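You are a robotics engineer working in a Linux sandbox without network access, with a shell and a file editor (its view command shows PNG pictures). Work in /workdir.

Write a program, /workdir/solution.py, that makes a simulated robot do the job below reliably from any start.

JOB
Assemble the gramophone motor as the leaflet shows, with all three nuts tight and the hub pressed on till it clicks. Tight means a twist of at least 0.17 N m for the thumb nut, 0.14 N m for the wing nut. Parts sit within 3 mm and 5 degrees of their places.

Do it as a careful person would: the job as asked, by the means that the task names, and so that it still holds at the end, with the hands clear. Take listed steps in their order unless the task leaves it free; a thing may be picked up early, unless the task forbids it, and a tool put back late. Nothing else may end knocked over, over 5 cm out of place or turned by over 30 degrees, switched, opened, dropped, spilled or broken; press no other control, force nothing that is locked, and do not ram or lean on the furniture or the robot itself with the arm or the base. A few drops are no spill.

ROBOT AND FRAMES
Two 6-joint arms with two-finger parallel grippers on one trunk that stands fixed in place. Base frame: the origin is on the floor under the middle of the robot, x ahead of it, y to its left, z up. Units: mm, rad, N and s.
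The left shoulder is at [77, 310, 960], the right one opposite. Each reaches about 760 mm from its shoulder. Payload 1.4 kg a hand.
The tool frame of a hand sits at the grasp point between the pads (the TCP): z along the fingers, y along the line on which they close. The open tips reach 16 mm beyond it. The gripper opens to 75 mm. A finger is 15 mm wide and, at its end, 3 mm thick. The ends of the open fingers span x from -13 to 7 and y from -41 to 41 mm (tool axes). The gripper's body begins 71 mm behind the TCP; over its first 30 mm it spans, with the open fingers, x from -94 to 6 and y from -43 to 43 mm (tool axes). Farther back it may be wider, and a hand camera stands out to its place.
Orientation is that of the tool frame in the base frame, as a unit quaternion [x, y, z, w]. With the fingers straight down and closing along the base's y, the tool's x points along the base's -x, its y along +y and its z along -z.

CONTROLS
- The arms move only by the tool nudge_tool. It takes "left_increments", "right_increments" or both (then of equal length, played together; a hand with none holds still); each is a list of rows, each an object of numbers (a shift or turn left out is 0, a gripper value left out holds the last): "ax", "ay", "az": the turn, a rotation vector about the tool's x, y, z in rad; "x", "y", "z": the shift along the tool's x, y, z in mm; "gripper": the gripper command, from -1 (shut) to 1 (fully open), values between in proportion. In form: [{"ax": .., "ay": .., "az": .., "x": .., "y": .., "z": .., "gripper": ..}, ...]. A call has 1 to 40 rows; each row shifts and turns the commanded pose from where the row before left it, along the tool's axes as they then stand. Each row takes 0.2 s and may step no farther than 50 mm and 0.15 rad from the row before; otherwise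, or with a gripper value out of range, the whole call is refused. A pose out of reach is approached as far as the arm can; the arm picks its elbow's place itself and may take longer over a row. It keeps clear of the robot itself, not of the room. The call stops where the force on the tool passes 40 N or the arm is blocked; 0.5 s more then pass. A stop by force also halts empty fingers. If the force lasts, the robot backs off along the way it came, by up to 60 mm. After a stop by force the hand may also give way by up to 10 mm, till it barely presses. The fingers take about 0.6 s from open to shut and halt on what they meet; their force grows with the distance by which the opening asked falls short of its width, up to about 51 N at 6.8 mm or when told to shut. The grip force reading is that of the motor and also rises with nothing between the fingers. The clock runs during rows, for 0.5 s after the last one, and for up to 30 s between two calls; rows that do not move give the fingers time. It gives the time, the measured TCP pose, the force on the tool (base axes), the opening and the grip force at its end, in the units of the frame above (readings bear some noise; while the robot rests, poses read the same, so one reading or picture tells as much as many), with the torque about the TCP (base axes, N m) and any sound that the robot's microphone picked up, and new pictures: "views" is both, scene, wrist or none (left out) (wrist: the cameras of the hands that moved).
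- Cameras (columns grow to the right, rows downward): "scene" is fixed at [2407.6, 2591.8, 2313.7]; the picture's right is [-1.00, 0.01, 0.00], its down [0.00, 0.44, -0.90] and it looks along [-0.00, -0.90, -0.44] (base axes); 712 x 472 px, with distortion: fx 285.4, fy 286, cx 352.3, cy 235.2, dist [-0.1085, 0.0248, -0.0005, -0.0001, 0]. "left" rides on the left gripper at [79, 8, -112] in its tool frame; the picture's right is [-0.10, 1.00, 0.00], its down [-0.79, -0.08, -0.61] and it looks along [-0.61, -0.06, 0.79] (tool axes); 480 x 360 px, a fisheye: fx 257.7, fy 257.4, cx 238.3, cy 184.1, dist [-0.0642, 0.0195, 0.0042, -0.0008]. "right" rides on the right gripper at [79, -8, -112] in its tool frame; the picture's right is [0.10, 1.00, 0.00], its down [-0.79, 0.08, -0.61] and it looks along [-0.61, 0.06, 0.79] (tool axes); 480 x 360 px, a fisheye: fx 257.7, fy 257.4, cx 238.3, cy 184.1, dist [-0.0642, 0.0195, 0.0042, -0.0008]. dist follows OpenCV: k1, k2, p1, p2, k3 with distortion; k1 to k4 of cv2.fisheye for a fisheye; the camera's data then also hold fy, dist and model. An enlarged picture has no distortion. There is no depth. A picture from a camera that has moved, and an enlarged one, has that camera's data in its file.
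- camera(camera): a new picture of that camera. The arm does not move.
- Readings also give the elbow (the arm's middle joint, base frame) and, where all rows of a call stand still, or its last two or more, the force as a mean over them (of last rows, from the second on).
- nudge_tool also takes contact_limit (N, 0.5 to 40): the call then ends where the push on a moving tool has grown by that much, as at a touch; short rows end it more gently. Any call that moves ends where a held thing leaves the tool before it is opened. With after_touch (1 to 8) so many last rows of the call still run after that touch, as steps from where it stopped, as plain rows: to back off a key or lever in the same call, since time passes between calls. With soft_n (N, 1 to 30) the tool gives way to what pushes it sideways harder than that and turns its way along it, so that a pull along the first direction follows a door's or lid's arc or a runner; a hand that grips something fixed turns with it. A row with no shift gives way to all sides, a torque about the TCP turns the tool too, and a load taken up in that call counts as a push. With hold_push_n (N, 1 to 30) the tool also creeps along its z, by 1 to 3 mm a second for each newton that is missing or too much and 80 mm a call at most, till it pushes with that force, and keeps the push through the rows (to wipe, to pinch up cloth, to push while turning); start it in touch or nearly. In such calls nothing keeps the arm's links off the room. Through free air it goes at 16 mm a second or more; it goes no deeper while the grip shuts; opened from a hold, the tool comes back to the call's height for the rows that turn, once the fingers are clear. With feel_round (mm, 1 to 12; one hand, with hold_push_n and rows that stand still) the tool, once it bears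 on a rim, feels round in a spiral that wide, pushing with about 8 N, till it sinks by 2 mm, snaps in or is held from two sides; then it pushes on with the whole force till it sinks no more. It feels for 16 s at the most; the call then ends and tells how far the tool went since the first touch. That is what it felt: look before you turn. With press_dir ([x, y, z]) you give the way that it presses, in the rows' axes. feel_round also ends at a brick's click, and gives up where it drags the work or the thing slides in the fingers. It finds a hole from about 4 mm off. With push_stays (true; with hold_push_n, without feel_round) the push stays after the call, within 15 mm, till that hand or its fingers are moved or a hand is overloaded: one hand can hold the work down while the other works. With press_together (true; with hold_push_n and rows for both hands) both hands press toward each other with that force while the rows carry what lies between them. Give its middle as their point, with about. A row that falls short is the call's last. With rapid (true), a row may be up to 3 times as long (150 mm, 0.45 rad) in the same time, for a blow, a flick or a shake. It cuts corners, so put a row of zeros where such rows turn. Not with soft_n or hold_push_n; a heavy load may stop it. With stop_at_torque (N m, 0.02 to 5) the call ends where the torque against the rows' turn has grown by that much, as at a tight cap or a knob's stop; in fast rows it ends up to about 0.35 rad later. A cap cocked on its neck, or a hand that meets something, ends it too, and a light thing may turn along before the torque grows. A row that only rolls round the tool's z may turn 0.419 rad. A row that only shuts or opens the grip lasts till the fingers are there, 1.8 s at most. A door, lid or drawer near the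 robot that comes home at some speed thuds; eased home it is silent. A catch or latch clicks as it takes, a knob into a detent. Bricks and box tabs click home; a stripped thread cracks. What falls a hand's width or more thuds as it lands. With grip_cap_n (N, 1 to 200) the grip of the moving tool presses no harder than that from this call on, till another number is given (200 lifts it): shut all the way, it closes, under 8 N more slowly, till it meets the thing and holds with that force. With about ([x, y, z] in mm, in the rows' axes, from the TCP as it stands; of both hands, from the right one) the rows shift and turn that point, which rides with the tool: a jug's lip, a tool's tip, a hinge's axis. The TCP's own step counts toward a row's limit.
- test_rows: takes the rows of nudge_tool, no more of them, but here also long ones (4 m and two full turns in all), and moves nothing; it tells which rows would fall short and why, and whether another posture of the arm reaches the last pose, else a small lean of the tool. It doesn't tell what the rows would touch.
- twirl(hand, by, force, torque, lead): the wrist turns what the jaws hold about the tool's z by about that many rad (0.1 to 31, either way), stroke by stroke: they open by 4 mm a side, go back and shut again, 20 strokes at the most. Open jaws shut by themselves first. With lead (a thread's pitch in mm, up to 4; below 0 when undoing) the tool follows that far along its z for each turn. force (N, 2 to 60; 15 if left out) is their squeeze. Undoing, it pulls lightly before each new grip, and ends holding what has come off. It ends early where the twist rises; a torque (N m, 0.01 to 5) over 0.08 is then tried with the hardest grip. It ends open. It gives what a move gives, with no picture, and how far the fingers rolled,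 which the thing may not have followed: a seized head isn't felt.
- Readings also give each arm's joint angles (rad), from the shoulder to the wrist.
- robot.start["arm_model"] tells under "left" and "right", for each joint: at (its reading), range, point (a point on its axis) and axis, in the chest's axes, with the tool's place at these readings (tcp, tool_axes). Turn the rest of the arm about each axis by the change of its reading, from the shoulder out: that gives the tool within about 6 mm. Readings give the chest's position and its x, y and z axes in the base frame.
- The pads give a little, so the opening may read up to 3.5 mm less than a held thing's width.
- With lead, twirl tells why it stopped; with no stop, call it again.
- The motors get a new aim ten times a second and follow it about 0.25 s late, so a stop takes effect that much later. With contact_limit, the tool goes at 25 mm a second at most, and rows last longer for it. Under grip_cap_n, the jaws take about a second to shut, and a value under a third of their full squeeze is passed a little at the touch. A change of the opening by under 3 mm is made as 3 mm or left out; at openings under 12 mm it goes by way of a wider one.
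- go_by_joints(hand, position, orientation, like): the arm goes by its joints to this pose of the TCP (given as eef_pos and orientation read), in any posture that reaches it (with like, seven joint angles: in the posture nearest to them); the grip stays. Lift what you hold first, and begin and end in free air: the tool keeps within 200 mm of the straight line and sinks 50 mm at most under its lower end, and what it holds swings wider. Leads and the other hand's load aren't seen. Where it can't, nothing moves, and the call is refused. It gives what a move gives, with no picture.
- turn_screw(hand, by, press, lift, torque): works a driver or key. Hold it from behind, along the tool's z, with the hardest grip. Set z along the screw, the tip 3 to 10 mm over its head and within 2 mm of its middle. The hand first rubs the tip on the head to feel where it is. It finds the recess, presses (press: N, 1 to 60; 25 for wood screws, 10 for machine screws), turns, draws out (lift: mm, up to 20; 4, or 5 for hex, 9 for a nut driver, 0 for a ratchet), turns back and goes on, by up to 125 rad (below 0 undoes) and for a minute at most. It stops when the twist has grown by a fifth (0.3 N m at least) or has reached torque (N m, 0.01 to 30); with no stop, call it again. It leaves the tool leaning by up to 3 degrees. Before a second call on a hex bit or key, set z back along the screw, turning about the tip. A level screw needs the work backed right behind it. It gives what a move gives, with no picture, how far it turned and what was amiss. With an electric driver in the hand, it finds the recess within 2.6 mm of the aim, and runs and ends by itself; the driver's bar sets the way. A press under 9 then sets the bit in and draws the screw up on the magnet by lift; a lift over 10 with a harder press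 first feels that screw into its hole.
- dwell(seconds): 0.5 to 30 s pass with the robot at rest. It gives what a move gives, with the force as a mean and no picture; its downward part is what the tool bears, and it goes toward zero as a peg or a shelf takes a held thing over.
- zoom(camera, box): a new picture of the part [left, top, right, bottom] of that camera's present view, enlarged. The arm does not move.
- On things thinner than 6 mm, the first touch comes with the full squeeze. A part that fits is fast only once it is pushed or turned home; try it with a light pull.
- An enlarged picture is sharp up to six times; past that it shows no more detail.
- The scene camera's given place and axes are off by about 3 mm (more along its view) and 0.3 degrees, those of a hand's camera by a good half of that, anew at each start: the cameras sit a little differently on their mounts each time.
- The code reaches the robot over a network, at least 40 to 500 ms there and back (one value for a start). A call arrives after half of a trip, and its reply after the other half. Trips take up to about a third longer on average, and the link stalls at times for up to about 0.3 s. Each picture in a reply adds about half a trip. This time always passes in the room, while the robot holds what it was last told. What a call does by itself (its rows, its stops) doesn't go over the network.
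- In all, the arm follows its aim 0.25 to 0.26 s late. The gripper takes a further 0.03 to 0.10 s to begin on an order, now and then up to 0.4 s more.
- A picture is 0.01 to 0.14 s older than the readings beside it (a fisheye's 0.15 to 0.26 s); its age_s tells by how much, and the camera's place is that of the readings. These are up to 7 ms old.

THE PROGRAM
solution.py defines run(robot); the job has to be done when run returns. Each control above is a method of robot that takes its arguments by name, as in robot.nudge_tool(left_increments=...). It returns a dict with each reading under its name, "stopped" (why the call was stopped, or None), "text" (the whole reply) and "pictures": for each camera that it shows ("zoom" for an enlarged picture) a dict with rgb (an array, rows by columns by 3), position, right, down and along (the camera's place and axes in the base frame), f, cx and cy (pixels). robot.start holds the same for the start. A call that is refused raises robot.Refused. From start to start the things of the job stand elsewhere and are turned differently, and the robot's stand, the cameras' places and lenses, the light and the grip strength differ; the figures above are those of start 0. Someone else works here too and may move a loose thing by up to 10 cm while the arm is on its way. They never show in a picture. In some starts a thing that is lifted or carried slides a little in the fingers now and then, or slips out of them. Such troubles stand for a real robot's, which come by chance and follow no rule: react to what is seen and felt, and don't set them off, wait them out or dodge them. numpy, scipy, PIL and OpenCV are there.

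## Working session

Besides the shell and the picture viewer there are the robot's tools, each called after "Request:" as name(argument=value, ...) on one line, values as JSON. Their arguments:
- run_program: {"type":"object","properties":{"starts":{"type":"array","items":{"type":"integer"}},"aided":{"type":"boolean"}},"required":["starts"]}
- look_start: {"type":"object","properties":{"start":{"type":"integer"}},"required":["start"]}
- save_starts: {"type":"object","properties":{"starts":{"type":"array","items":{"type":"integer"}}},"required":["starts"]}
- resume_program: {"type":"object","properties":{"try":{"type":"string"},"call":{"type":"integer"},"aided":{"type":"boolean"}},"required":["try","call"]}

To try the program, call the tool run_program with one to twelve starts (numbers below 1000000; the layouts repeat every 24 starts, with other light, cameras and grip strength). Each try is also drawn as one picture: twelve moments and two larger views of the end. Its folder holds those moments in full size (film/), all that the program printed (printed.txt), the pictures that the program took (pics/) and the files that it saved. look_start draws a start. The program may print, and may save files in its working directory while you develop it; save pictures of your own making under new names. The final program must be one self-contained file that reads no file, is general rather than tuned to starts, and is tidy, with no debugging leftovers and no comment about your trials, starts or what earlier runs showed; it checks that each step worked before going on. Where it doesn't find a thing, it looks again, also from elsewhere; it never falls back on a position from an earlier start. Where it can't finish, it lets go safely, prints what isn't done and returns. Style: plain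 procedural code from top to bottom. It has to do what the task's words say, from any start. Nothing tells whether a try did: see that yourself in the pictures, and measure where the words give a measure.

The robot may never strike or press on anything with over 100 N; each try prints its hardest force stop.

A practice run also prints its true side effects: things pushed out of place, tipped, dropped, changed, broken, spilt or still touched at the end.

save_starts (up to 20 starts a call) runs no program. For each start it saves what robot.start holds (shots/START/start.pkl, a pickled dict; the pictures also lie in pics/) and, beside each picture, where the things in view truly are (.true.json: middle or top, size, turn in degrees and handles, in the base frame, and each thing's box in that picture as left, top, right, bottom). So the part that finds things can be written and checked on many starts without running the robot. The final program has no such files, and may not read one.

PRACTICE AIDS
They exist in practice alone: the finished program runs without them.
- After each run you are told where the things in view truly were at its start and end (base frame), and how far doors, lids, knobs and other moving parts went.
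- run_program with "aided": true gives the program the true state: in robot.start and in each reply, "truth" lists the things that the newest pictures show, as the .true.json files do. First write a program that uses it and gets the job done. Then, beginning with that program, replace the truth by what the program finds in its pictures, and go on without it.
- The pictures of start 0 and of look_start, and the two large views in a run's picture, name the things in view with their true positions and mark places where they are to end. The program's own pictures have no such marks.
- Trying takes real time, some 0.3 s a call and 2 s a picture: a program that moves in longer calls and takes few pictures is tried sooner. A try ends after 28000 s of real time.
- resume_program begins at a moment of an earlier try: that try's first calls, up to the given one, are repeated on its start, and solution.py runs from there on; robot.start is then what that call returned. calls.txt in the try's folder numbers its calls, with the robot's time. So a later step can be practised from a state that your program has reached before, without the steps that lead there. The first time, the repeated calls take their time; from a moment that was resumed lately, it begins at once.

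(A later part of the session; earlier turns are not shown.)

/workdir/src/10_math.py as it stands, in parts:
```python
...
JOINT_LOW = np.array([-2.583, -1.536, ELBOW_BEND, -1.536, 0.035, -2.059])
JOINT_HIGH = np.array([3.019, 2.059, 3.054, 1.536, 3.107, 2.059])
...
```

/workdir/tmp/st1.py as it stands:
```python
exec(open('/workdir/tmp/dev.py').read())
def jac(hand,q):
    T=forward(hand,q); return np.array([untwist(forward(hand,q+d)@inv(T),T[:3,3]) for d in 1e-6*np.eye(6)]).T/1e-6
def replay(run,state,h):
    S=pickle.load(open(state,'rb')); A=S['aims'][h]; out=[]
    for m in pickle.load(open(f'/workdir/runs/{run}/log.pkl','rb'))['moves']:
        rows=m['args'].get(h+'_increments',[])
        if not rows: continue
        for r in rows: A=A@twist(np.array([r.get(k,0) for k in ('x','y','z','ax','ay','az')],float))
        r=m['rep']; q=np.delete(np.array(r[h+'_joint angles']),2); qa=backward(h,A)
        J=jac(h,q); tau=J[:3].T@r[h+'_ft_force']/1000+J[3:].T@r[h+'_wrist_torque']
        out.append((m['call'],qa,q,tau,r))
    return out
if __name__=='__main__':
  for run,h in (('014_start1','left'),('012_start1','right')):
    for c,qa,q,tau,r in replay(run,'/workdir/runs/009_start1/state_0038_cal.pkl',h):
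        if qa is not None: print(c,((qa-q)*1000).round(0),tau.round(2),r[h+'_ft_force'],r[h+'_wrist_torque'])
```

View /workdir/tmp/a.png

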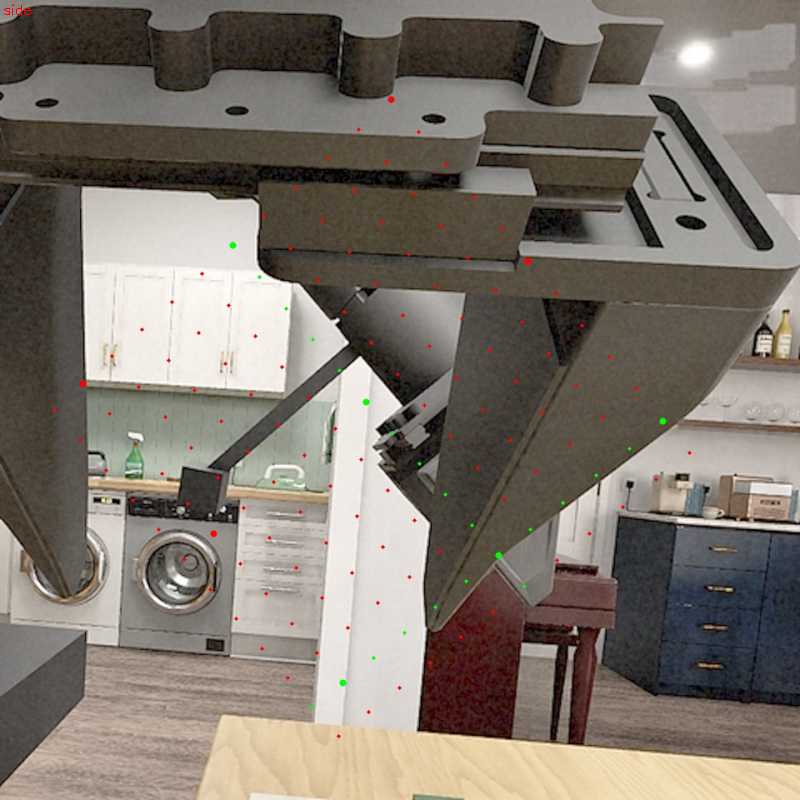

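```bash
cd /workdir && cat > tmp/st2.py <<'E'
__name__='x'
exec(open('/workdir/tmp/st1.py').read())
run=sys.argv[1]; a,b=int(sys.argv[2]),int(sys.argv[3]); h=sys.argv[4]; state=sys.argv[5] if len(sys.argv)>5 else '/workdir/runs/009_start1/state_0038_cal.pkl'
for c,qa,q,tau,r in replay(run,state,h):
    if a<=c<=b: print(c,q,None if qa is None else ((qa-q)*1000).round(0),r['stopped'],[l[:200] for l in r['text'].split('\n') if ':' not in l or l.split(':')[0] not in r])
print(JOINT_LOW,JOINT_HIGH)
E
python3 tmp/st2.py 016_start1 64 73 left
```

```text
64 [-0.07  1.05  1.33  1.32  1.6  -0.01] [  5.  14.   1. -17.   2.   5.] None []
65 [-0.07  1.05  1.33  1.32  1.6  -0.01] [  6.  32.   3. -39.   3.   4.] None []
66 [-0.07  0.97  1.33  1.4   1.6  -0.01] [ 3. -2. -3.  0. -1.  1.] None []
67 [-0.07  1.09  1.24  1.53  1.61 -0.01] [   3.  106. -150.   54.   -1.    4.] None []
68 [-0.07  1.12  1.21  1.53  1.61 -0.01] [   4.  154. -232.   94.   -1.    7.] None []
69 [-0.07  1.15  1.18  1.53  1.61 -0.01] [   6.  194. -304.  134.   -2.   10.] None []
70 [-0.06  1.17  1.15  1.56  1.6  -0.01] [   6.  240. -364.  136.   -0.   11.] None []
71 [-0.06  0.98  1.35  1.53  1.61 -0.01] [   1.  168. -250.  101.   -2.    4.] None []
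72 [ 0.08  0.88  1.22  0.4   1.46 -0.1 ] [  -5.  190. -257.   85.   -9.   -5.] None []
[-2.58 -1.54  0.24 -1.54  0.04 -2.06] [3.02 2.06 3.05 1.54 3.11 2.06]
```

```bash
cd /workdir && ls && ls src tmp runs && wc -l src/*.py && cat mk.sh
```

```text
__pycache__
mk.sh
pics
runs
shots
solution.py
src
start0
tmp
runs:
002_start1
004_start1
005_start1
006_start1
007_start1
008_start18
008_start9
009_start1
009_start18
010_start1
011_start1
012_start1
013_start1
014_start1
015_start1
016_start1

src:
10_math.py
20_solids.py
25_things.py
30_vision.py
40_arm.py
50_survey.py
60_grips.py
70_handling.py
base0.py
devhook.py
eng0.py
exp1.py
exp2.py
exp3.py
exp4.py
exp5.py
exp6.py
exp7.py
exp8.py
exp9.py

tmp:
a.png
b.png
b1.py
bedfit.pkl
bp.py
cal7.pkl
dev.py
f1.py
f2.py
f3.py
g1.py
g2.py
g3.py
g4.py
g5.py
geo.py
id1.py
id2.py
k1.py
k2.py
k3.py
k4.py
k5.py
kin.pkl
l1.py
lay.py
logm.py
mont.py
o1.txt
o2.txt
p1.py
parts.pkl
pegfit.pkl
plan1.py
plan2.py
sheet.py
sheet0.png
sheet1.png
st1.py
st2.py
top.txt
v1.py
v2.py
  132 src/10_math.py
  176 src/20_solids.py
  167 src/25_things.py
  170 src/30_vision.py
  372 src/40_arm.py
   99 src/50_survey.py
  196 src/60_grips.py
  106 src/70_handling.py
   95 src/base0.py
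   83 src/devhook.py
  149 src/eng0.py
   21 src/exp1.py
   28 src/exp2.py
   28 src/exp3.py
   32 src/exp4.py
   21 src/exp5.py
   58 src/exp6.py
   28 src/exp7.py
   17 src/exp8.py
   39 src/exp9.py
 2017 total
#!/bin/bash
# ./mk.sh            final build;  ./mk.sh expN [state.pkl]   dev build
cd /workdir
cat src/[1-8][0-9]_*.py > solution.py
if [ -n "$1" ]; then
  cat src/devhook.py >> solution.py
  if [ -n "$2" ]; then python3 -c "
import base64,zlib,sys
print('STATE=',repr(base64.b64encode(zlib.compress(open('$2','rb').read(),9)).decode()))" >> solution.py; fi
  cat src/$1.py >> solution.py
fi
python3 -m py_compile solution.py && wc -l solution.py
```

```bash
cd /workdir && cat src/10_math.py src/20_solids.py src/25_things.py
```

```text
"""Assembles the gramophone motor. Lengths are in mm, angles in rad, poses are 4x4 matrices."""
from functools import lru_cache
from types import SimpleNamespace

import cv2
import numpy as np
from scipy.spatial import ConvexHull
from scipy.spatial.transform import Rotation

job = SimpleNamespace()     # what is known while the job runs; filled in by run()


# ---------------------------------------------------------------- poses

UP = np.array([0.0, 0.0, 1.0])
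DEG = np.pi / 180


def unit(v):
    v = np.asarray(v, float)
    return v / (np.linalg.norm(v, axis=-1, keepdims=True) + 1e-12)


def rot(v):
    return cv2.Rodrigues(np.asarray(v, float))[0]


def rotvec(R):
    return Rotation.from_matrix(R).as_rotvec()


def pose(R=np.eye(3), p=(0, 0, 0)):
    T = np.eye(4)
    T[:3, :3], T[:3, 3] = R, p
    return T


def shift(x, y, z):
    return pose(p=(x, y, z))


def spin(angle):
    return pose(rot([0, 0, angle]))


def inv(T):
    return pose(T[:3, :3].T, -T[:3, :3].T @ T[:3, 3])


def apply(T, points):
    return np.asarray(points, float) @ T[:3, :3].T + T[:3, 3]


def twist(x, pivot=np.zeros(3)):
    """The motion that turns by x[3:] about the pivot and shifts by x[:3]."""
    R = rot(x[3:])
    return pose(R, pivot + x[:3] - R @ pivot)


def untwist(T, pivot=np.zeros(3)):
    return np.r_[apply(T, pivot) - pivot, rotvec(T[:3, :3])]


def turn_onto(a, b):
    """The least rotation that takes direction a to direction b."""
    a, b = unit(a), unit(b)
    axis = np.cross(a, b)
    if np.linalg.norm(axis) < 1e-9:
        axis = np.cross(a, [0.6, 0.8, 0.0])
    return rot(unit(axis) * np.arccos(np.clip(a @ b, -1, 1)))


def angle_between(a, b):
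    return np.arccos(np.clip(unit(a) @ unit(b), -1, 1))


def heading(T):
    return np.arctan2(T[1, 0], T[0, 0])


def wrap(angle, period=2 * np.pi):
    return (angle + period / 2) % period - period / 2


def downward(yaw, lean):
    """Fingers down with the camera behind them, facing yaw, the tips leaning forward by lean."""
    return rot([0, 0, yaw]) @ rot([0, -lean, 0]) @ np.diag([-1.0, 1.0, -1.0])


# ---------------------------------------------------------------- the arms' geometry

HANDS = {'left': 1.0, 'right': -1.0}
WRIST = np.array([-44.0, 0.0, -166.3])
UPPER_ARM, FOREARM, WRIST_LINK, ELBOW_BEND = 264.0, 252.2, 74.0, 0.2401
JOINT_LOW = np.array([-2.583, -1.536, ELBOW_BEND, -1.536, 0.035, -2.059])
JOINT_HIGH = np.array([3.019, 2.059, 3.054, 1.536, 3.107, 2.059])


def shoulder(hand):
    return np.array([60.0, 300.0 * HANDS[hand], 960.0])


def forward(hand, q):
    """The tool's pose at six joint angles."""
    side = HANDS[hand]
    a, b, c = q[1], q[1] + q[2] - ELBOW_BEND, q[1] + q[2] + q[3]
    out = 20 + UPPER_ARM * np.sin(a) + FOREARM * np.sin(b) + WRIST_LINK * np.sin(c)
    up = UPPER_ARM * np.cos(a) + FOREARM * np.cos(b) + WRIST_LINK * np.cos(c)
    swing = rot([0, 0, -side * q[0]])
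    R = swing @ rot([0, c, 0]) @ rot([side * (np.pi / 2 - q[4]), 0, 0]) @ rot([0, 0, -side * q[5]])
    return pose(R, shoulder(hand) + swing @ [out, 0, up] - R @ WRIST)


def backward(hand, T):
    """The six joint angles for a pose of the tool, or None if it is too far."""
    side = HANDS[hand]
    w = apply(T, WRIST) - shoulder(hand)
    swing = np.arctan2(w[1], w[0])
    R = rot([0, 0, -swing]) @ T[:3, :3]
    c = np.arctan2(R[0, 2], R[2, 2]) % (2 * np.pi)
    out = np.hypot(w[0], w[1]) - 20 - WRIST_LINK * np.sin(c)
    up = w[2] - WRIST_LINK * np.cos(c)
    cosine = (out ** 2 + up ** 2 - UPPER_ARM ** 2 - FOREARM ** 2) / (2 * UPPER_ARM * FOREARM)
    if abs(cosine) > 1:
        return None
    bend = np.arccos(cosine)
    a = np.arctan2(out, up) - np.arctan2(FOREARM * np.sin(bend), UPPER_ARM + FOREARM * cosine)
    return np.array([-side * swing, a, bend + ELBOW_BEND, c - a - bend - ELBOW_BEND,
                     np.pi / 2 + side * np.arcsin(np.clip(R[1, 2], -1, 1)),
                     -side * np.arctan2(R[1, 0], R[1, 1])])


# ---------------------------------------------------------------- solids
# A solid holds samples of its visible edges, the rods and convex hulls that hide things behind
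# them, and coloured convex lumps that stand for its bulk.

SAMPLE = 0.5
POINT, ALONG, FACE_A, FACE_B, BRIGHT = (slice(i, i + 3) for i in range(0, 15, 3))
LIMB, CREASE, TOOTH = 15, 16, 17


def solid():
    return SimpleNamespace(edges=np.zeros((0, 18)), rods=np.zeros((0, 5)), hulls=[], lumps=[])


def add_edge(m, points, along, face_a, face_b, bright=(0, 0, 0), limb=0.0, crease=1.0, tooth=0.0):
    """bright points to the edge's brighter side; limb is the radius of a round flank; crease is the
    edge's weight where both of its faces show."""
    rows = np.zeros((len(points), 18))
    for columns, value in ((POINT, points), (ALONG, along), (FACE_A, face_a), (FACE_B, face_b),
                           (BRIGHT, bright), (LIMB, limb), (CREASE, crease), (TOOTH, tooth)):
        rows[:, columns] = value
    m.edges = np.vstack([m.edges, rows])


def steps_along(length):
    count = max(1, int(length / SAMPLE))
    return (np.arange(count) + 0.5) / count


def add_line(m, a, b, face_a, face_b, **kind):
    a, b = np.asarray(a, float), np.asarray(b, float)
    points = a + np.outer(steps_along(np.linalg.norm(b - a)), b - a)
    add_edge(m, points, unit(b - a), face_a, face_b, **kind)


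def spokes(angles):
    return np.c_[np.cos(angles), np.sin(angles), np.zeros(len(angles))]


def add_ring(m, centre, radius, face_a, face_b, hole=False):
    """The faces' normals are given as (outward, upward)."""
    out = spokes(2 * np.pi * steps_along(2 * np.pi * radius))
    add_edge(m, centre + radius * out, np.cross(UP, out), face_a[0] * out + face_a[1] * UP,
             face_b[0] * out + face_b[1] * UP, bright=out * hole)


def add_bore(m, x, y, z, radius, facing=1):
    add_ring(m, (x, y, z), radius, (0, facing), (0, facing), hole=True)


def add_rod(m, colour, x, y, radius, z0, z1, top_radius=None):
    top_radius = top_radius or radius
    m.rods = np.vstack([m.rods, (x, y, min(radius, top_radius), z0, z1)])
    out = spokes(np.arange(20) * np.pi / 10)
    m.lumps.append((np.vstack([(x, y, z0) + radius * out, (x, y, z1) + top_radius * out]), colour))


def add_lathe(m, colour, profile, x=0.0, y=0.0):
    """A turned piece; its profile of (radius, height) runs from below up. Inner corners get a ring."""
    profile = np.array(profile, float)
    normals = unit(np.diff(profile, axis=0)[:, ::-1] * [1, -1])
    for (radius, z), before, after in zip(profile[1:], normals, normals[1:]):
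        add_ring(m, (x, y, z), radius, before, after)
    for (r0, z0), (r1, z1) in zip(profile, profile[1:]):
        if z1 > z0:
            add_rod(m, colour, x, y, r0, z0, z1, r1)
            t = steps_along(z1 - z0)
            for side in (1, -1):
                add_edge(m, (x, y, z0) + np.outer(t * (z1 - z0), UP), UP, 0, 0,
                         limb=side * (r0 + t * (r1 - r0)))


def add_post(m, x, y, radius, z0, z1, point, tip_radius):
    add_lathe(m, 'steel', [(radius, z0), (radius, z1 - point), (tip_radius, z1), (0, z1)], x, y)


def add_hull(m, colour, corners):
    corners = np.asarray(corners, float)
    m.hulls.append(np.unique(ConvexHull(corners).equations.round(4), axis=0))
    m.lumps.append((corners, colour))


def add_prism(m, colour, base, rise, dark=False, skip=(), **kind):
    """A convex polygon drawn out along rise; the sides listed in skip get no edges."""
    base, rise = np.asarray(base, float), np.asarray(rise, float)
    add_hull(m, colour, np.vstack([base, base + rise]))
    up, following = unit(rise), np.roll(base, -1, 0)
    outs = unit(np.cross(following - base, up))
    outs *= np.sign(((base - base.mean(0)) * outs).sum(1))[:, None]
    for i, (a, b, out) in enumerate(zip(base, following, outs)):
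        if i in skip:
            continue
        lines = [(a, b, -up), (a + rise, b + rise, up)]
        if (i - 1) % len(base) not in skip:
            lines.append((a, a + rise, outs[i - 1]))
        for start, end, face in lines:
            add_line(m, start, end, out, face, bright=(out + face) * dark, **kind)


def oblong(x0, x1, y0, y1, z):
    return np.array([(x0, y0, z), (x1, y0, z), (x1, y1, z), (x0, y1, z)], float)


def add_box(m, colour, x0, x1, y0, y1, z0, z1, **kind):
    add_prism(m, colour, oblong(x0, x1, y0, y1, z0), (0, 0, z1 - z0), **kind)


def add_gear(m, colour, count, tooth, z0, z1, uprights=False):
    """tooth lists the corners of one tooth as (fraction of the pitch, radius)."""
    radii = [radius for _, radius in tooth]
    add_rod(m, colour, 0, 0, max(radii), z0, z1)
    m.rods[-1, 2] = min(radii)
    angles = [(i + part) * 2 * np.pi / count for i in range(count) for part, _ in tooth]
    corners = spokes(angles) * np.tile(radii, count)[:, None]
    outs = unit(np.cross(np.roll(corners, -1, 0) - corners, UP))
    for i, (a, b, out) in enumerate(zip(corners, np.roll(corners, -1, 0), outs)):
        add_line(m, a + z1 * UP, b + z1 * UP, out, UP, tooth=1)
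        add_line(m, a + z0 * UP, b + z0 * UP, out, -UP, tooth=1, crease=0)
        if uprights and radii[i % len(tooth)] == max(radii):
            add_line(m, a + z0 * UP, a + z1 * UP, out, outs[i - 1], tooth=1)


def spur(root, tip):
    return [(-0.4, root), (-0.1, tip), (0.1, tip), (0.4, root)]


def joined(pieces):
    """One solid from upright (solid, pose) pieces; how their teeth are turned counts as unknown."""
    whole = solid()
    for m, T in pieces:
        edges = m.edges[m.edges[:, TOOTH] == 0]
        edges[:, :15] = (edges[:, :15].reshape(-1, 3) @ T[:3, :3].T).reshape(-1, 15)
        edges[:, POINT] += T[:3, 3]
        whole.edges = np.vstack([whole.edges, edges])
        for x, y, radius, z0, z1 in m.rods:
            x, y, lift = apply(T, (x, y, 0))
            whole.rods = np.vstack([whole.rods, (x, y, radius, z0 + lift, z1 + lift)])
        whole.hulls += [planes @ inv(T) for planes in m.hulls]
        whole.lumps += [(apply(T, corners), colour) for corners, colour in m.lumps]
    return whole


def corners_of(m):
    return np.vstack([corners for corners, _ in m.lumps])


def middle_of(m, T):
    corners = corners_of(m)
    return apply(T, (corners.min(0) + corners.max(0)) / 2)


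def size_of(m):
    return np.linalg.norm(np.ptp(corners_of(m), axis=0))


def hidden(m, eye, points, inset=0.25):
    """Which of the points the solid hides from the eye; all in the solid's frame."""
    rays = eye - points
    x, y, radius, z0, z1 = m.rods.T
    px, py = points[:, :1] - x, points[:, 1:2] - y
    a = (rays[:, :2] ** 2).sum(1)[:, None] + 1e-9
    b = px * rays[:, :1] + py * rays[:, 1:2]
    square = b * b - a * (px * px + py * py - (radius - inset) ** 2)
    root = np.sqrt(np.maximum(square, 0))
    low = (z0 + inset / 2 - points[:, 2:]) / (rays[:, 2:] + 1e-9)
    high = (z1 - inset / 2 - points[:, 2:]) / (rays[:, 2:] + 1e-9)
    enter = np.maximum(np.maximum((-b - root) / a, np.minimum(low, high)), 0)
    leave = np.minimum(np.minimum((-b + root) / a, np.maximum(low, high)), 1)
    covered = ((square > 0) & (enter < leave)).any(1)
    for planes in m.hulls:
        rate = rays @ planes[:, :3].T + 1e-9
        t = -(points @ planes[:, :3].T + planes[:, 3] + inset) / rate
        enter = np.maximum(np.where(rate < 0, t, 0).max(1), 0)
        covered |= enter < np.minimum(np.where(rate > 0, t, 1).min(1), 1)
    return covered


# ---------------------------------------------------------------- the things of the job
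# Each stands on z = 0, and a part's origin lies on the axis of its bore. The bed's own frame (x away
# from the robot, y to its left) is the frame in which all the work is planned.

STUD, ARBOR, WHEEL_POST, BUSH, GOVERNOR_POST = 100.0, 50.0, 5.0, -31.0, -59.0     # y on the bed
PLATE_TOP, WASHER_TOP, BRIDGE_LEVEL, BRIDGE_TOP = 16.0, 18.0, 78.0, 86.0          # z on the bed
BRAKE_X, BRAKE_PINS = -31.0, (-46.0, -72.0)
PAWL_PIN, STOP_PIN = (10.9, 23.5), (-5.0, 20.55)
BOARD_TOP, TABLE_TOP = 0.0, -12.0
BOARD = (-140.0, 160.0, -400.0, 400.0)                                            # the board under the bed


def make_bed():
    m = solid()
    add_box(m, 'dark', -54.6, 54.6, -119.6, 119.6, 0.4, 15.6, dark=True, crease=0)
    label = oblong(-52, -38, 0, 100, PLATE_TOP)
    for a, b in zip(label, np.roll(label, -1, 0)):
        add_line(m, a, b, UP, UP, bright=unit(np.cross(UP, b - a)))
    for y in (STUD, -STUD):
        add_post(m, 0, y, 3, PLATE_TOP, 103, 1.5, 2)
    for y, washer, radius, top, point, tip in ((ARBOR, 7.95, 4, 105, 1.6, 2.95), (WHEEL_POST, 6.95, 3, 85, 2, 1.2),
                                               (GOVERNOR_POST, 6.35, 2.45, 85, 2, 1)):
        add_lathe(m, 'brass', [(washer, PLATE_TOP), (washer, WASHER_TOP), (0, WASHER_TOP)], 0, y)
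        add_post(m, 0, y, radius, WASHER_TOP, top, point, tip)
    add_lathe(m, 'brass', [(7.9, PLATE_TOP), (7.9, 36), (0, 36)], 0, BUSH)
    add_bore(m, 0, BUSH, 36, 3.6)
    for y in BRAKE_PINS:
        add_post(m, BRAKE_X, y, 2.25, PLATE_TOP, 25.1, 1.5, 1.4)
    return m


def make_barrel():
    m = solid()
    add_gear(m, 'brass', 72, spur(34.75, 37), 0, 4)
    add_lathe(m, 'dark', [(29, 4), (29, 30.7), (0, 30.7)])
    add_lathe(m, 'brass', [(8.8, 30.7), (8.8, 32), (0, 32)])
    add_bore(m, 0, 0, 32, 4.25)
    add_bore(m, 0, 0, 0, 4.25, facing=-1)
    return m


def make_spindle():
    m = solid()
    add_lathe(m, 'steel', [(0, 0), (2, 0), (3.45, 2), (3.45, 21.5)])
    add_gear(m, 'red', 44, spur(20.8, 22.8), 21.5, 25.5)
    add_lathe(m, 'steel', [(9, 25.5), (3.45, 25.5), (3.45, 35)])
    add_lathe(m, 'steel', [(8.7, 35), (8.7, 48)])
    add_lathe(m, 'steel', [(8, 48), (3.45, 48), (3.45, 88), (2, 90), (0, 90)])
    return m


def make_second_wheel():
    m = solid()
    add_lathe(m, 'steel', [(9.3, 0), (9.3, 11)])
    add_lathe(m, 'brass', [(6.3, 11), (6.3, 34)])
    add_gear(m, 'brass', 56, spur(26.9, 29), 34, 38)
    add_lathe(m, 'brass', [(20, 38), (9, 38), (9, 55.7), (0, 55.7)])
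    add_bore(m, 0, 0, 55.9, 3.15)
    return m


def make_governor():
    m = solid()
    add_lathe(m, 'steel', [(0, 0), (5, 0), (5, 17), (6.7, 17), (6.7, 27), (4.75, 27), (4.75, 50.6)])
    add_rod(m, 'dark', 0, 0, 13, 37, 47)
    add_lathe(m, 'brass', [(0, 50.6), (16, 50.6), (16, 58), (0, 58)])
    add_bore(m, 0, 0, 58, 2.55)
    return m


def make_brake():
    m = solid()
    add_box(m, 'red', -8.8, 8.8, -18.85, 18.85, 0, 10)
    add_box(m, 'red', -5.75, 6.8, -6.8, 6.8, 10, 61)
    add_box(m, 'steel', 6.8, 14, -4.8, 4.8, 52, 60)
    for y in (-13, 13):
        add_bore(m, 0, y, 10, 2.9)
    return m


def make_pillar():
    m = solid()
    add_lathe(m, 'steel', [(0, 0.2), (8, 0.2), (8, 61.8), (0, 61.8)])
    add_bore(m, 0, 0, 62, 3.3)
    add_bore(m, 0, 0, 0, 3.3, facing=-1)
    return m


def make_bridge():
    m = solid()
    add_box(m, 'green', -20, 20, -116, 116, 0, 8)
    for y, radius in ((STUD, 3.45), (-STUD, 3.45), (ARBOR, 4.45), (WHEEL_POST, 3.5), (BUSH, 4.35), (GOVERNOR_POST, 2.95)):
        add_bore(m, 0, y, 8, radius)
    add_post(m, *PAWL_PIN, 2.15, 8, 19, 1.1, 1.1)
    add_post(m, *STOP_PIN, 1.5, 8, 15, 1, 0.6)
    return m


def make_thumb_nut():
    m = solid()
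    add_lathe(m, 'brass', [(0, 0), (7, 0), (7, 4.2), (11.7, 4.2), (11.7, 14), (0, 14)])
    add_bore(m, 0, 0, 14, 3.35)
    add_bore(m, 0, 0, 0, 3.35, facing=-1)
    return m


def make_ratchet():
    m = solid()
    add_gear(m, 'steel', 24, [(0, 17), (0.15, 19.6)], 0, 8, uprights=True)
    add_bore(m, 0, 0, 8, 4.28)
    add_bore(m, 0, 0, 0, 4.28, facing=-1)
    return m


def make_pawl():
    m = solid()
    add_lathe(m, 'dark', [(0, 0), (5.45, 0), (5.45, 10), (0, 10)])
    add_prism(m, 'dark', [(3.2, -3.7, 0), (20.5, -2, 0), (18.2, 3.05, 0), (3.2, 4.4, 0)], (0, 0, 10), skip=(3,))
    add_bore(m, 0, 0, 10, 2.5)
    add_bore(m, 0, 0, 0, 2.5, facing=-1)
    return m


def make_wing_nut():
    m = solid()
    add_lathe(m, 'steel', [(0, 0), (8, 0), (8, 11.4), (0, 11.4)])
    add_bore(m, 0, 0, 11.4, 4.5)
    add_bore(m, 0, 0, 0, 4.5, facing=-1)
    wing = [(8, 2.3), (21, 8.6), (21.5, 11), (21.5, 20), (13.2, 21), (8, 11.9)]
    for side in (1, -1):
        add_prism(m, 'steel', [(-2, side * y, z) for y, z in wing], (4, 0, 0), skip=(5,))
    return m


def make_hub():
    m = solid()
    add_lathe(m, 'steel', [(0, 0), (10.8, 0), (10.8, 12.6), (24, 12.6), (24, 20.8), (0, 20.8)])
    add_lathe(m, 'red', [(22.2, 20.8), (22.2, 21.8), (0, 21.8)])
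    add_lathe(m, 'steel', [(9, 21.8), (3.5, 21.8), (3.5, 29.5), (1.5, 32), (0, 32)])
    return m


def make_peg_board():
    m = solid()
    add_box(m, 'wood', -69.6, 69.6, -109.6, 109.6, 0.4, 7.6, crease=0.3)
    m.hulls = []
    add_lathe(m, 'brass', [(11, 8), (11, 24), (0, 24)], 40, -75)
    return m


def make_bridge_rest():
    m = solid()
    for y in (-80, 80):
        add_box(m, 'wood', -30, 30, y - 5, y + 5, 0, 10)
    return m


def make_surroundings():
    """The board, and the room to leave for the leaflet that leans behind it."""
    m = solid()
    add_box(m, 'steel', *BOARD, TABLE_TOP, BOARD_TOP)
    m.hulls[0] = m.hulls[0] @ shift(0, 0, 2)
    for step in range(24):
        m.lumps.append((oblong(188 + 8 * step, 520, -290, 220, 14 * (step + 1)), 'steel'))
    return m
```

```bash
cd /workdir && cat src/30_vision.py && cat src/50_survey.py
```

```text
# ---------------------------------------------------------------- fitting solids to pictures

def make_view(rgb, f, centre, camera):
    """A pinhole picture with its colour gradients; camera is the camera's pose."""
    smooth = cv2.GaussianBlur(rgb.astype(np.float32), (0, 0), 1.0)
    gradient = np.dstack([cv2.Sobel(smooth, -1, dx, 1 - dx, scale=0.125) for dx in (1, 0)])
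    faint = 1.5 + 2.5 * np.median(np.linalg.norm(gradient, axis=2))
    return SimpleNamespace(rgb=rgb, smooth=smooth, gx=gradient[..., :3].copy(), gy=gradient[..., 3:].copy(),
                           faint=faint, f=f, centre=np.array(centre, float), camera=camera, blockers=[])


def project(view, points):
    q = apply(inv(view.camera), points)
    return view.f * q[..., :2] / np.maximum(q[..., 2:], 1.0) + view.centre


def ray_through(view, pixel):
    return unit(view.camera[:3, :3] @ np.r_[(np.asarray(pixel) - view.centre) / view.f, 1])


def pixel_size(view, point):
    return np.linalg.norm(point - view.camera[:3, 3]) / view.f


def in_sight(view, points, blockers=()):
    pixels = project(view, points)
    seen = ((pixels > 3) & (pixels < np.array(view.rgb.shape[1::-1]) - 4)).all(1)
    seen &= apply(inv(view.camera), points)[:, 2] > 20
    for m, T in list(view.blockers) + list(blockers):
        back, i = inv(T), np.flatnonzero(seen)
        seen[i] = ~hidden(m, apply(back, view.camera[:3, 3]), apply(back, points[i]))
    return seen


def own_outline(m, eye, spacing):
    """The edge samples of a solid that show from the eye, with round flanks moved to their limbs."""
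    edges = m.edges[::max(1, int(spacing / SAMPLE))].copy()
    rays = eye - edges[:, POINT]
    faces = ((rays * edges[:, FACE_A]).sum(1) > 0).astype(int) + ((rays * edges[:, FACE_B]).sum(1) > 0)
    edges[:, CREASE] = np.where(edges[:, LIMB] != 0, 1, np.choose(faces, [0, 1, edges[:, CREASE]]))
    edges, rays = edges[edges[:, CREASE] > 0], rays[edges[:, CREASE] > 0] * [1, 1, 0]
    radius, far = edges[:, LIMB:LIMB + 1], np.linalg.norm(rays, axis=1)[:, None] + 1e-9
    sine = np.minimum(abs(radius) / far, 1)
    edges[:, POINT] += (np.cross(UP, rays) * radius * np.sqrt(1 - sine ** 2) + rays * abs(radius) * sine) / far
    edges = edges[sine[:, 0] < 1]
    return edges[~hidden(m, eye, edges[:, POINT])]


def outline(view, m, T, blockers=(), spacing=3.0):
    """The visible edge samples of a solid at pose T, about spacing pixels apart."""
    size = pixel_size(view, apply(T, m.edges[::20, POINT].mean(0)))
    edges = own_outline(m, apply(inv(T), view.camera[:3, 3]), spacing * size)
    return edges[in_sight(view, apply(T, edges[:, POINT]), blockers)]


def in_picture(view, edges, T):
    """Pixels and normals of edge samples, and how a shift in space moves each along its normal."""
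    M = inv(view.camera) @ T
    q, along = apply(M, edges[:, POINT]), edges[:, ALONG] @ M[:3, :3].T
    tangent = along[:, :2] * q[:, 2:] - q[:, :2] * along[:, 2:]
    normals = unit(tangent[:, ::-1] * [-1, 1])
    slope = np.c_[normals, -(normals * q[:, :2]).sum(1) / q[:, 2]] * view.f / q[:, 2:]
    return view.f * q[:, :2] / q[:, 2:] + view.centre, normals, slope @ view.camera[:3, :3].T


def nearest_edges(view, pixels, normals, brighter, width):
    """For each sample the offset along its normal to the best edge within about width pixels, and
    how clear that edge is, from 0 to 1."""
    reach = int(np.ceil(2.5 * width)) + 1
    steps = np.arange(-reach, reach + 1)
    line = pixels[:, None] + steps[:, None] * normals[:, None]
    grids = [(line + k * normals[:, None, ::-1] * [-1, 1]).astype(np.float32) for k in (-1.0, 1.0)]
    gx, gy = (sum(cv2.remap(g, grid, None, cv2.INTER_LINEAR) for grid in grids) / 2 for g in (view.gx, view.gy))
    across = gx * normals[:, None, :1] + gy * normals[:, None, 1:]
    power = (across ** 2).sum(2)
    clear = power / (power + view.faint ** 2) * (power / ((gx ** 2 + gy ** 2).sum(2) + 1e-6)) ** 4
    clear *= np.where(across.sum(2) * brighter[:, None] < 0, 0.1, 1)
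    size = np.sqrt(power)
    a, b, c = size[:, :-2], size[:, 1:-1], size[:, 2:]
    peak = (b > a) & (b >= c)
    offsets = steps[1:-1] + peak * 0.5 * (a - c) / np.minimum(a - 2 * b + c, -1e-6)
    clear = peak * clear[:, 1:-1] * np.exp(-0.5 * (offsets / width) ** 2)
    best = np.arange(len(clear)), clear.argmax(1)
    return offsets[best], clear[best]


def matches(view, edges, T, width):
    pixels, normals, slope = in_picture(view, edges, T)
    brighter = (slope * (edges[:, BRIGHT] @ T[:3, :3].T)).sum(1)
    return (slope, *nearest_edges(view, pixels, normals, brighter, width))


def fit(views, m, T, spread, pivot=None, blockers=(), search=2.0, prior=None):
    """Moves a solid from pose T onto the edges in the pictures, looking about search mm far. spread
    tells how far its shift and its turn about the pivot may be expected to lie from the prior."""
    prior = T if prior is None else prior
    middle = apply(prior, corners_of(m).mean(0))
    pivot = middle if pivot is None else np.asarray(pivot, float)
    belief = np.diag(1 / np.square(spread, dtype=float))
    reaches = search * np.array([1, 1, 0.7, 0.5, 0.35, 0.2, 0.1, 0.1])
    for i, reach in enumerate(reaches):
        if i in (0, 2, 5):
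            shown = [outline(view, m, T, blockers) for view in views]
        info, pull, found, total = np.zeros((6, 6)), np.zeros(6), 0.0, 0.0
        for view, edges in zip(views, shown):
            if len(edges) == 0:
                continue
            width = np.clip(reach / pixel_size(view, middle), 1.2, 14) if i < 7 else 1.3
            slope, offsets, clear = matches(view, edges, T, width)
            J = np.c_[slope, np.cross(apply(T, edges[:, POINT]) - pivot, slope)]
            weights = clear * edges[:, CREASE] / (width + 0.5) ** 2
            info += J.T @ (J * weights[:, None])
            pull += J.T @ (weights * offsets)
            found, total = found + clear @ edges[:, CREASE], total + edges[:, CREASE].sum()
        step = np.linalg.solve(info + belief, pull - belief @ untwist(T @ inv(prior), pivot))
        T = twist(step, pivot) @ T
    return SimpleNamespace(pose=T, score=found / (total + 10), found=found, total=total, info=info, pivot=pivot)


def thorough_fit(views, m, T, spread, steps, **options):
    """A fit that is begun again from each of the steps away, as like edges side by side can mislead it."""
    options = {'prior': T, **options}
    best = fit(views, m, T, spread, **options)
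    for step in steps:
        for way in (1, -1):
            other = fit(views, m, pose(p=way * np.asarray(step)) @ best.pose, spread, **options)
            if other.score > best.score + 0.005:
                best = other
                break
    return best


def edge_maps(view, shrink):
    """How well an edge of each of twelve directions fits near each pixel of the shrunk picture."""
    small = cv2.resize(view.smooth, None, fx=1 / shrink, fy=1 / shrink, interpolation=cv2.INTER_AREA)
    gx, gy = (cv2.Sobel(small, -1, dx, 1 - dx, scale=0.125) for dx in (1, 0))
    whole = (gx ** 2 + gy ** 2).sum(2) + 1e-6
    faint = 5 + 3 * np.sqrt(np.median(whole))
    maps = []
    for angle in np.arange(12) * np.pi / 12:
        power = ((gx * float(np.cos(angle)) + gy * float(np.sin(angle))) ** 2).sum(2)
        clear = power / (power + faint ** 2) * (power / whole) ** 4
        maps.append(cv2.GaussianBlur(cv2.dilate(clear, np.ones((3, 3))), (0, 0), 0.8))
    return np.array(maps, np.float32)


def sweep(view, m, poses, reach, grain, blockers=()):
    """Slides the solid over the picture, up to reach mm from each of the poses, in steps of about
    grain mm. Gives the best place for each pose, the best of them first."""
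    middle = apply(poses[0], corners_of(m).mean(0))
    size = pixel_size(view, middle)
    shrink = max(1, int(round(grain / size)))
    span = int(reach / size / shrink) + 1
    maps = np.pad(edge_maps(view, shrink), ((0, 0), (span, span + 1), (span, span + 1)))
    windows = np.lib.stride_tricks.sliding_window_view(maps, (2 * span + 1,) * 2, axis=(1, 2))
    results = []
    for T in poses:
        edges = outline(view, m, T, blockers, spacing=2.5 * shrink)
        pixels, normals, _ = in_picture(view, edges, T)
        u, v = np.round((pixels.T + 0.5) / shrink - 0.5).astype(int)
        direction = np.round(np.arctan2(normals[:, 1], normals[:, 0]) * 12 / np.pi).astype(int) % 12
        scores = windows[direction, v, u].sum(0) / (len(edges) + 10)
        best = np.unravel_index(scores.argmax(), scores.shape)
        here = project(view, middle)
        there = here + (np.array(best[::-1]) - span) * shrink
        turn = rotvec(turn_onto(ray_through(view, here), ray_through(view, there)))
        results.append((scores.max(), twist(np.r_[0, 0, 0, turn], view.camera[:3, 3]) @ T))
    return [T for _, T in sorted(results, key=lambda result: -result[0])]


# ---------------------------------------------------------------- getting to know the bench

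def assembly():
    """The bed with what has been built on it."""
    return joined([(thing.solid, thing.pose) for thing in job.things.values() if thing.fixed])


def best_fit(views, m, poses, spread, **options):
    return max((fit(views, m, T, spread, **options) for T in poses), key=lambda result: result.score)


def fit_fingers(hand):
    """Finds how the camera sits on the hand, from where it sees the open fingers."""
    view = in_tool_frame(look(hand, apply(tool_pose(hand), (0, 0, -4)), 135))
    view.blockers = []
    outlines, eye = make_finger_outlines(gap_of(hand)), view.camera[:3, 3]
    result = fit([view], outlines, sweep(view, outlines, [np.eye(4)], 7, 0.5)[0], (2, 2, 2, 0.003, 0.003, 0.003),
                 pivot=eye, search=1.5, prior=np.eye(4))
    if result.score > 0.5:
        job.mounts[hand] = inv(result.pose) @ job.mounts[hand]
    return result.score > 0.5


def sight_bed(hand, doubt):
    """Looks at the bed from where the hand is; doubt is how many mm it may seem to be off."""
    bed, middle = assembly(), np.array([0.0, 0.0, 30.0])
    view = look(hand, middle, 270 + doubt)
    eye, turn = view.camera[:3, 3], doubt / 400
    guesses = [twist(np.r_[unit(middle - eye) * depth, 0, 0, yaw], middle)
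               for depth in np.linspace(-1, 1, 3) * doubt / 3 for yaw in np.linspace(-turn, turn, 5)]
    result = best_fit([view], bed, sweep(view, bed, guesses, doubt + 3, 1.2)[:3], (20, 20, 20, 0.1, 0.1, 0.1),
                      pivot=middle, search=2.5)
    result = fit([view], bed, result.pose, (20, 20, 20, 0.1, 0.1, 0.1), pivot=middle, search=1.5)
    if result.score > 0.45:
        note_sight(view, result, rounds=3)
    return result.score > 0.45


def find_bed(hand):
    """Looks over the bench from one place after another till the bed is seen."""
    bed, side = assembly(), HANDS[hand]
    for x, y, yaw in ((380, 90, -0.3), (360, -10, -0.5), (380, 220, 0), (300, 90, 0), (420, 130, -1.2)):
        glide(hand, [job.bases[hand] @ pose(downward(yaw * side, 0.15), (x, y * side, 990))], gap=FULL_GAP)
        view = wide_look(hand)
        ahead = view.tool[:3, 3] * [1, 1, 0] + [60, 0, 0]
        guesses = [pose(p=ahead + [0, across, height]) @ spin(yaw)
                   for across in (-130, 0, 130) for height in (-20, 0, 20) for yaw in np.arange(-16, 17, 4) * DEG]
        found = [sweep(view, bed, guesses[i:i + 27], 130, 2.0)[:3] for i in (0, 27, 54)]
        result = best_fit([view], bed, sum(found, []), (20, 20, 20, 0.08, 0.08, 0.08), search=5)
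        if result.score > 0.35:
            before = list(job.sights), job.errors
            note_sight(view, result, rounds=4)
            if sight_bed(hand, 12) and fit_fingers(hand):
                return
            job.sights, job.errors = before
            update_estimate(0)
    raise Stuck('the motor bed was not found')


def viewpoint(hand, target, yaw, lean, distance):
    """The pose from which the camera sees the target, distance mm away and just short of the fingertips."""
    R = downward(yaw, lean)
    mount = mount_of(hand)
    return pose(R, target - R @ (mount[:3, 3] + distance * unit([0, 0, 38] - mount[:3, 3])))


def bearing(hand, point):
    x, y, _ = point - apply(job.bases[hand], shoulder(hand))
    return np.arctan2(y, x)


def calibrate(hand):
    """Looks at the bed with the wrist turned many ways, to learn the arm's errors."""
    for other in HANDS:
        if other != hand:
            park(other)
    find_bed(hand)
    middle, side, seen = np.array([0.0, 0.0, 30.0]), HANDS[hand], 0
    for turn, lean, distance, doubt in ((50, 20, 330, 40), (90, 10, 320, 30), (45, 45, 300, 20), (0, 0, 310, 15),
                                        (-10, 40, 280, 12), (-55, 25, 290, 12), (-90, 15, 300, 12)):
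        goal = viewpoint(hand, middle, bearing(hand, middle) + turn * side * DEG, lean * DEG, distance)
        travel(hand, drawn_in(hand, goal))
        seen += sight_bed(hand, doubt)
    if seen < 4:
        raise Stuck(f'the {hand} camera does not show the bed well enough')


def begin(robot):
    job.robot, job.reading, job.held = robot, robot.start, None
    job.aims = {hand: reading_pose(hand) for hand in HANDS}
    job.mounts = {hand: inv(job.aims[hand]) @ camera_pose(robot.start['pictures'][hand]) for hand in HANDS}
    job.lenses = {hand: {key: robot.start['pictures'][hand][key] for key in ('f', 'cx', 'cy', 'dist')} for hand in HANDS}
    job.parked = {hand: False for hand in HANDS}
    job.first_guess, job.errors, job.sights = shift(-450, 0, -750), np.zeros(54), []
    update_estimate(0)
    job.things = {'bed': SimpleNamespace(solid=make_bed(), pose=np.eye(4), fixed=True),
                  'surroundings': SimpleNamespace(solid=make_surroundings(), pose=np.eye(4), fixed=False)}
```

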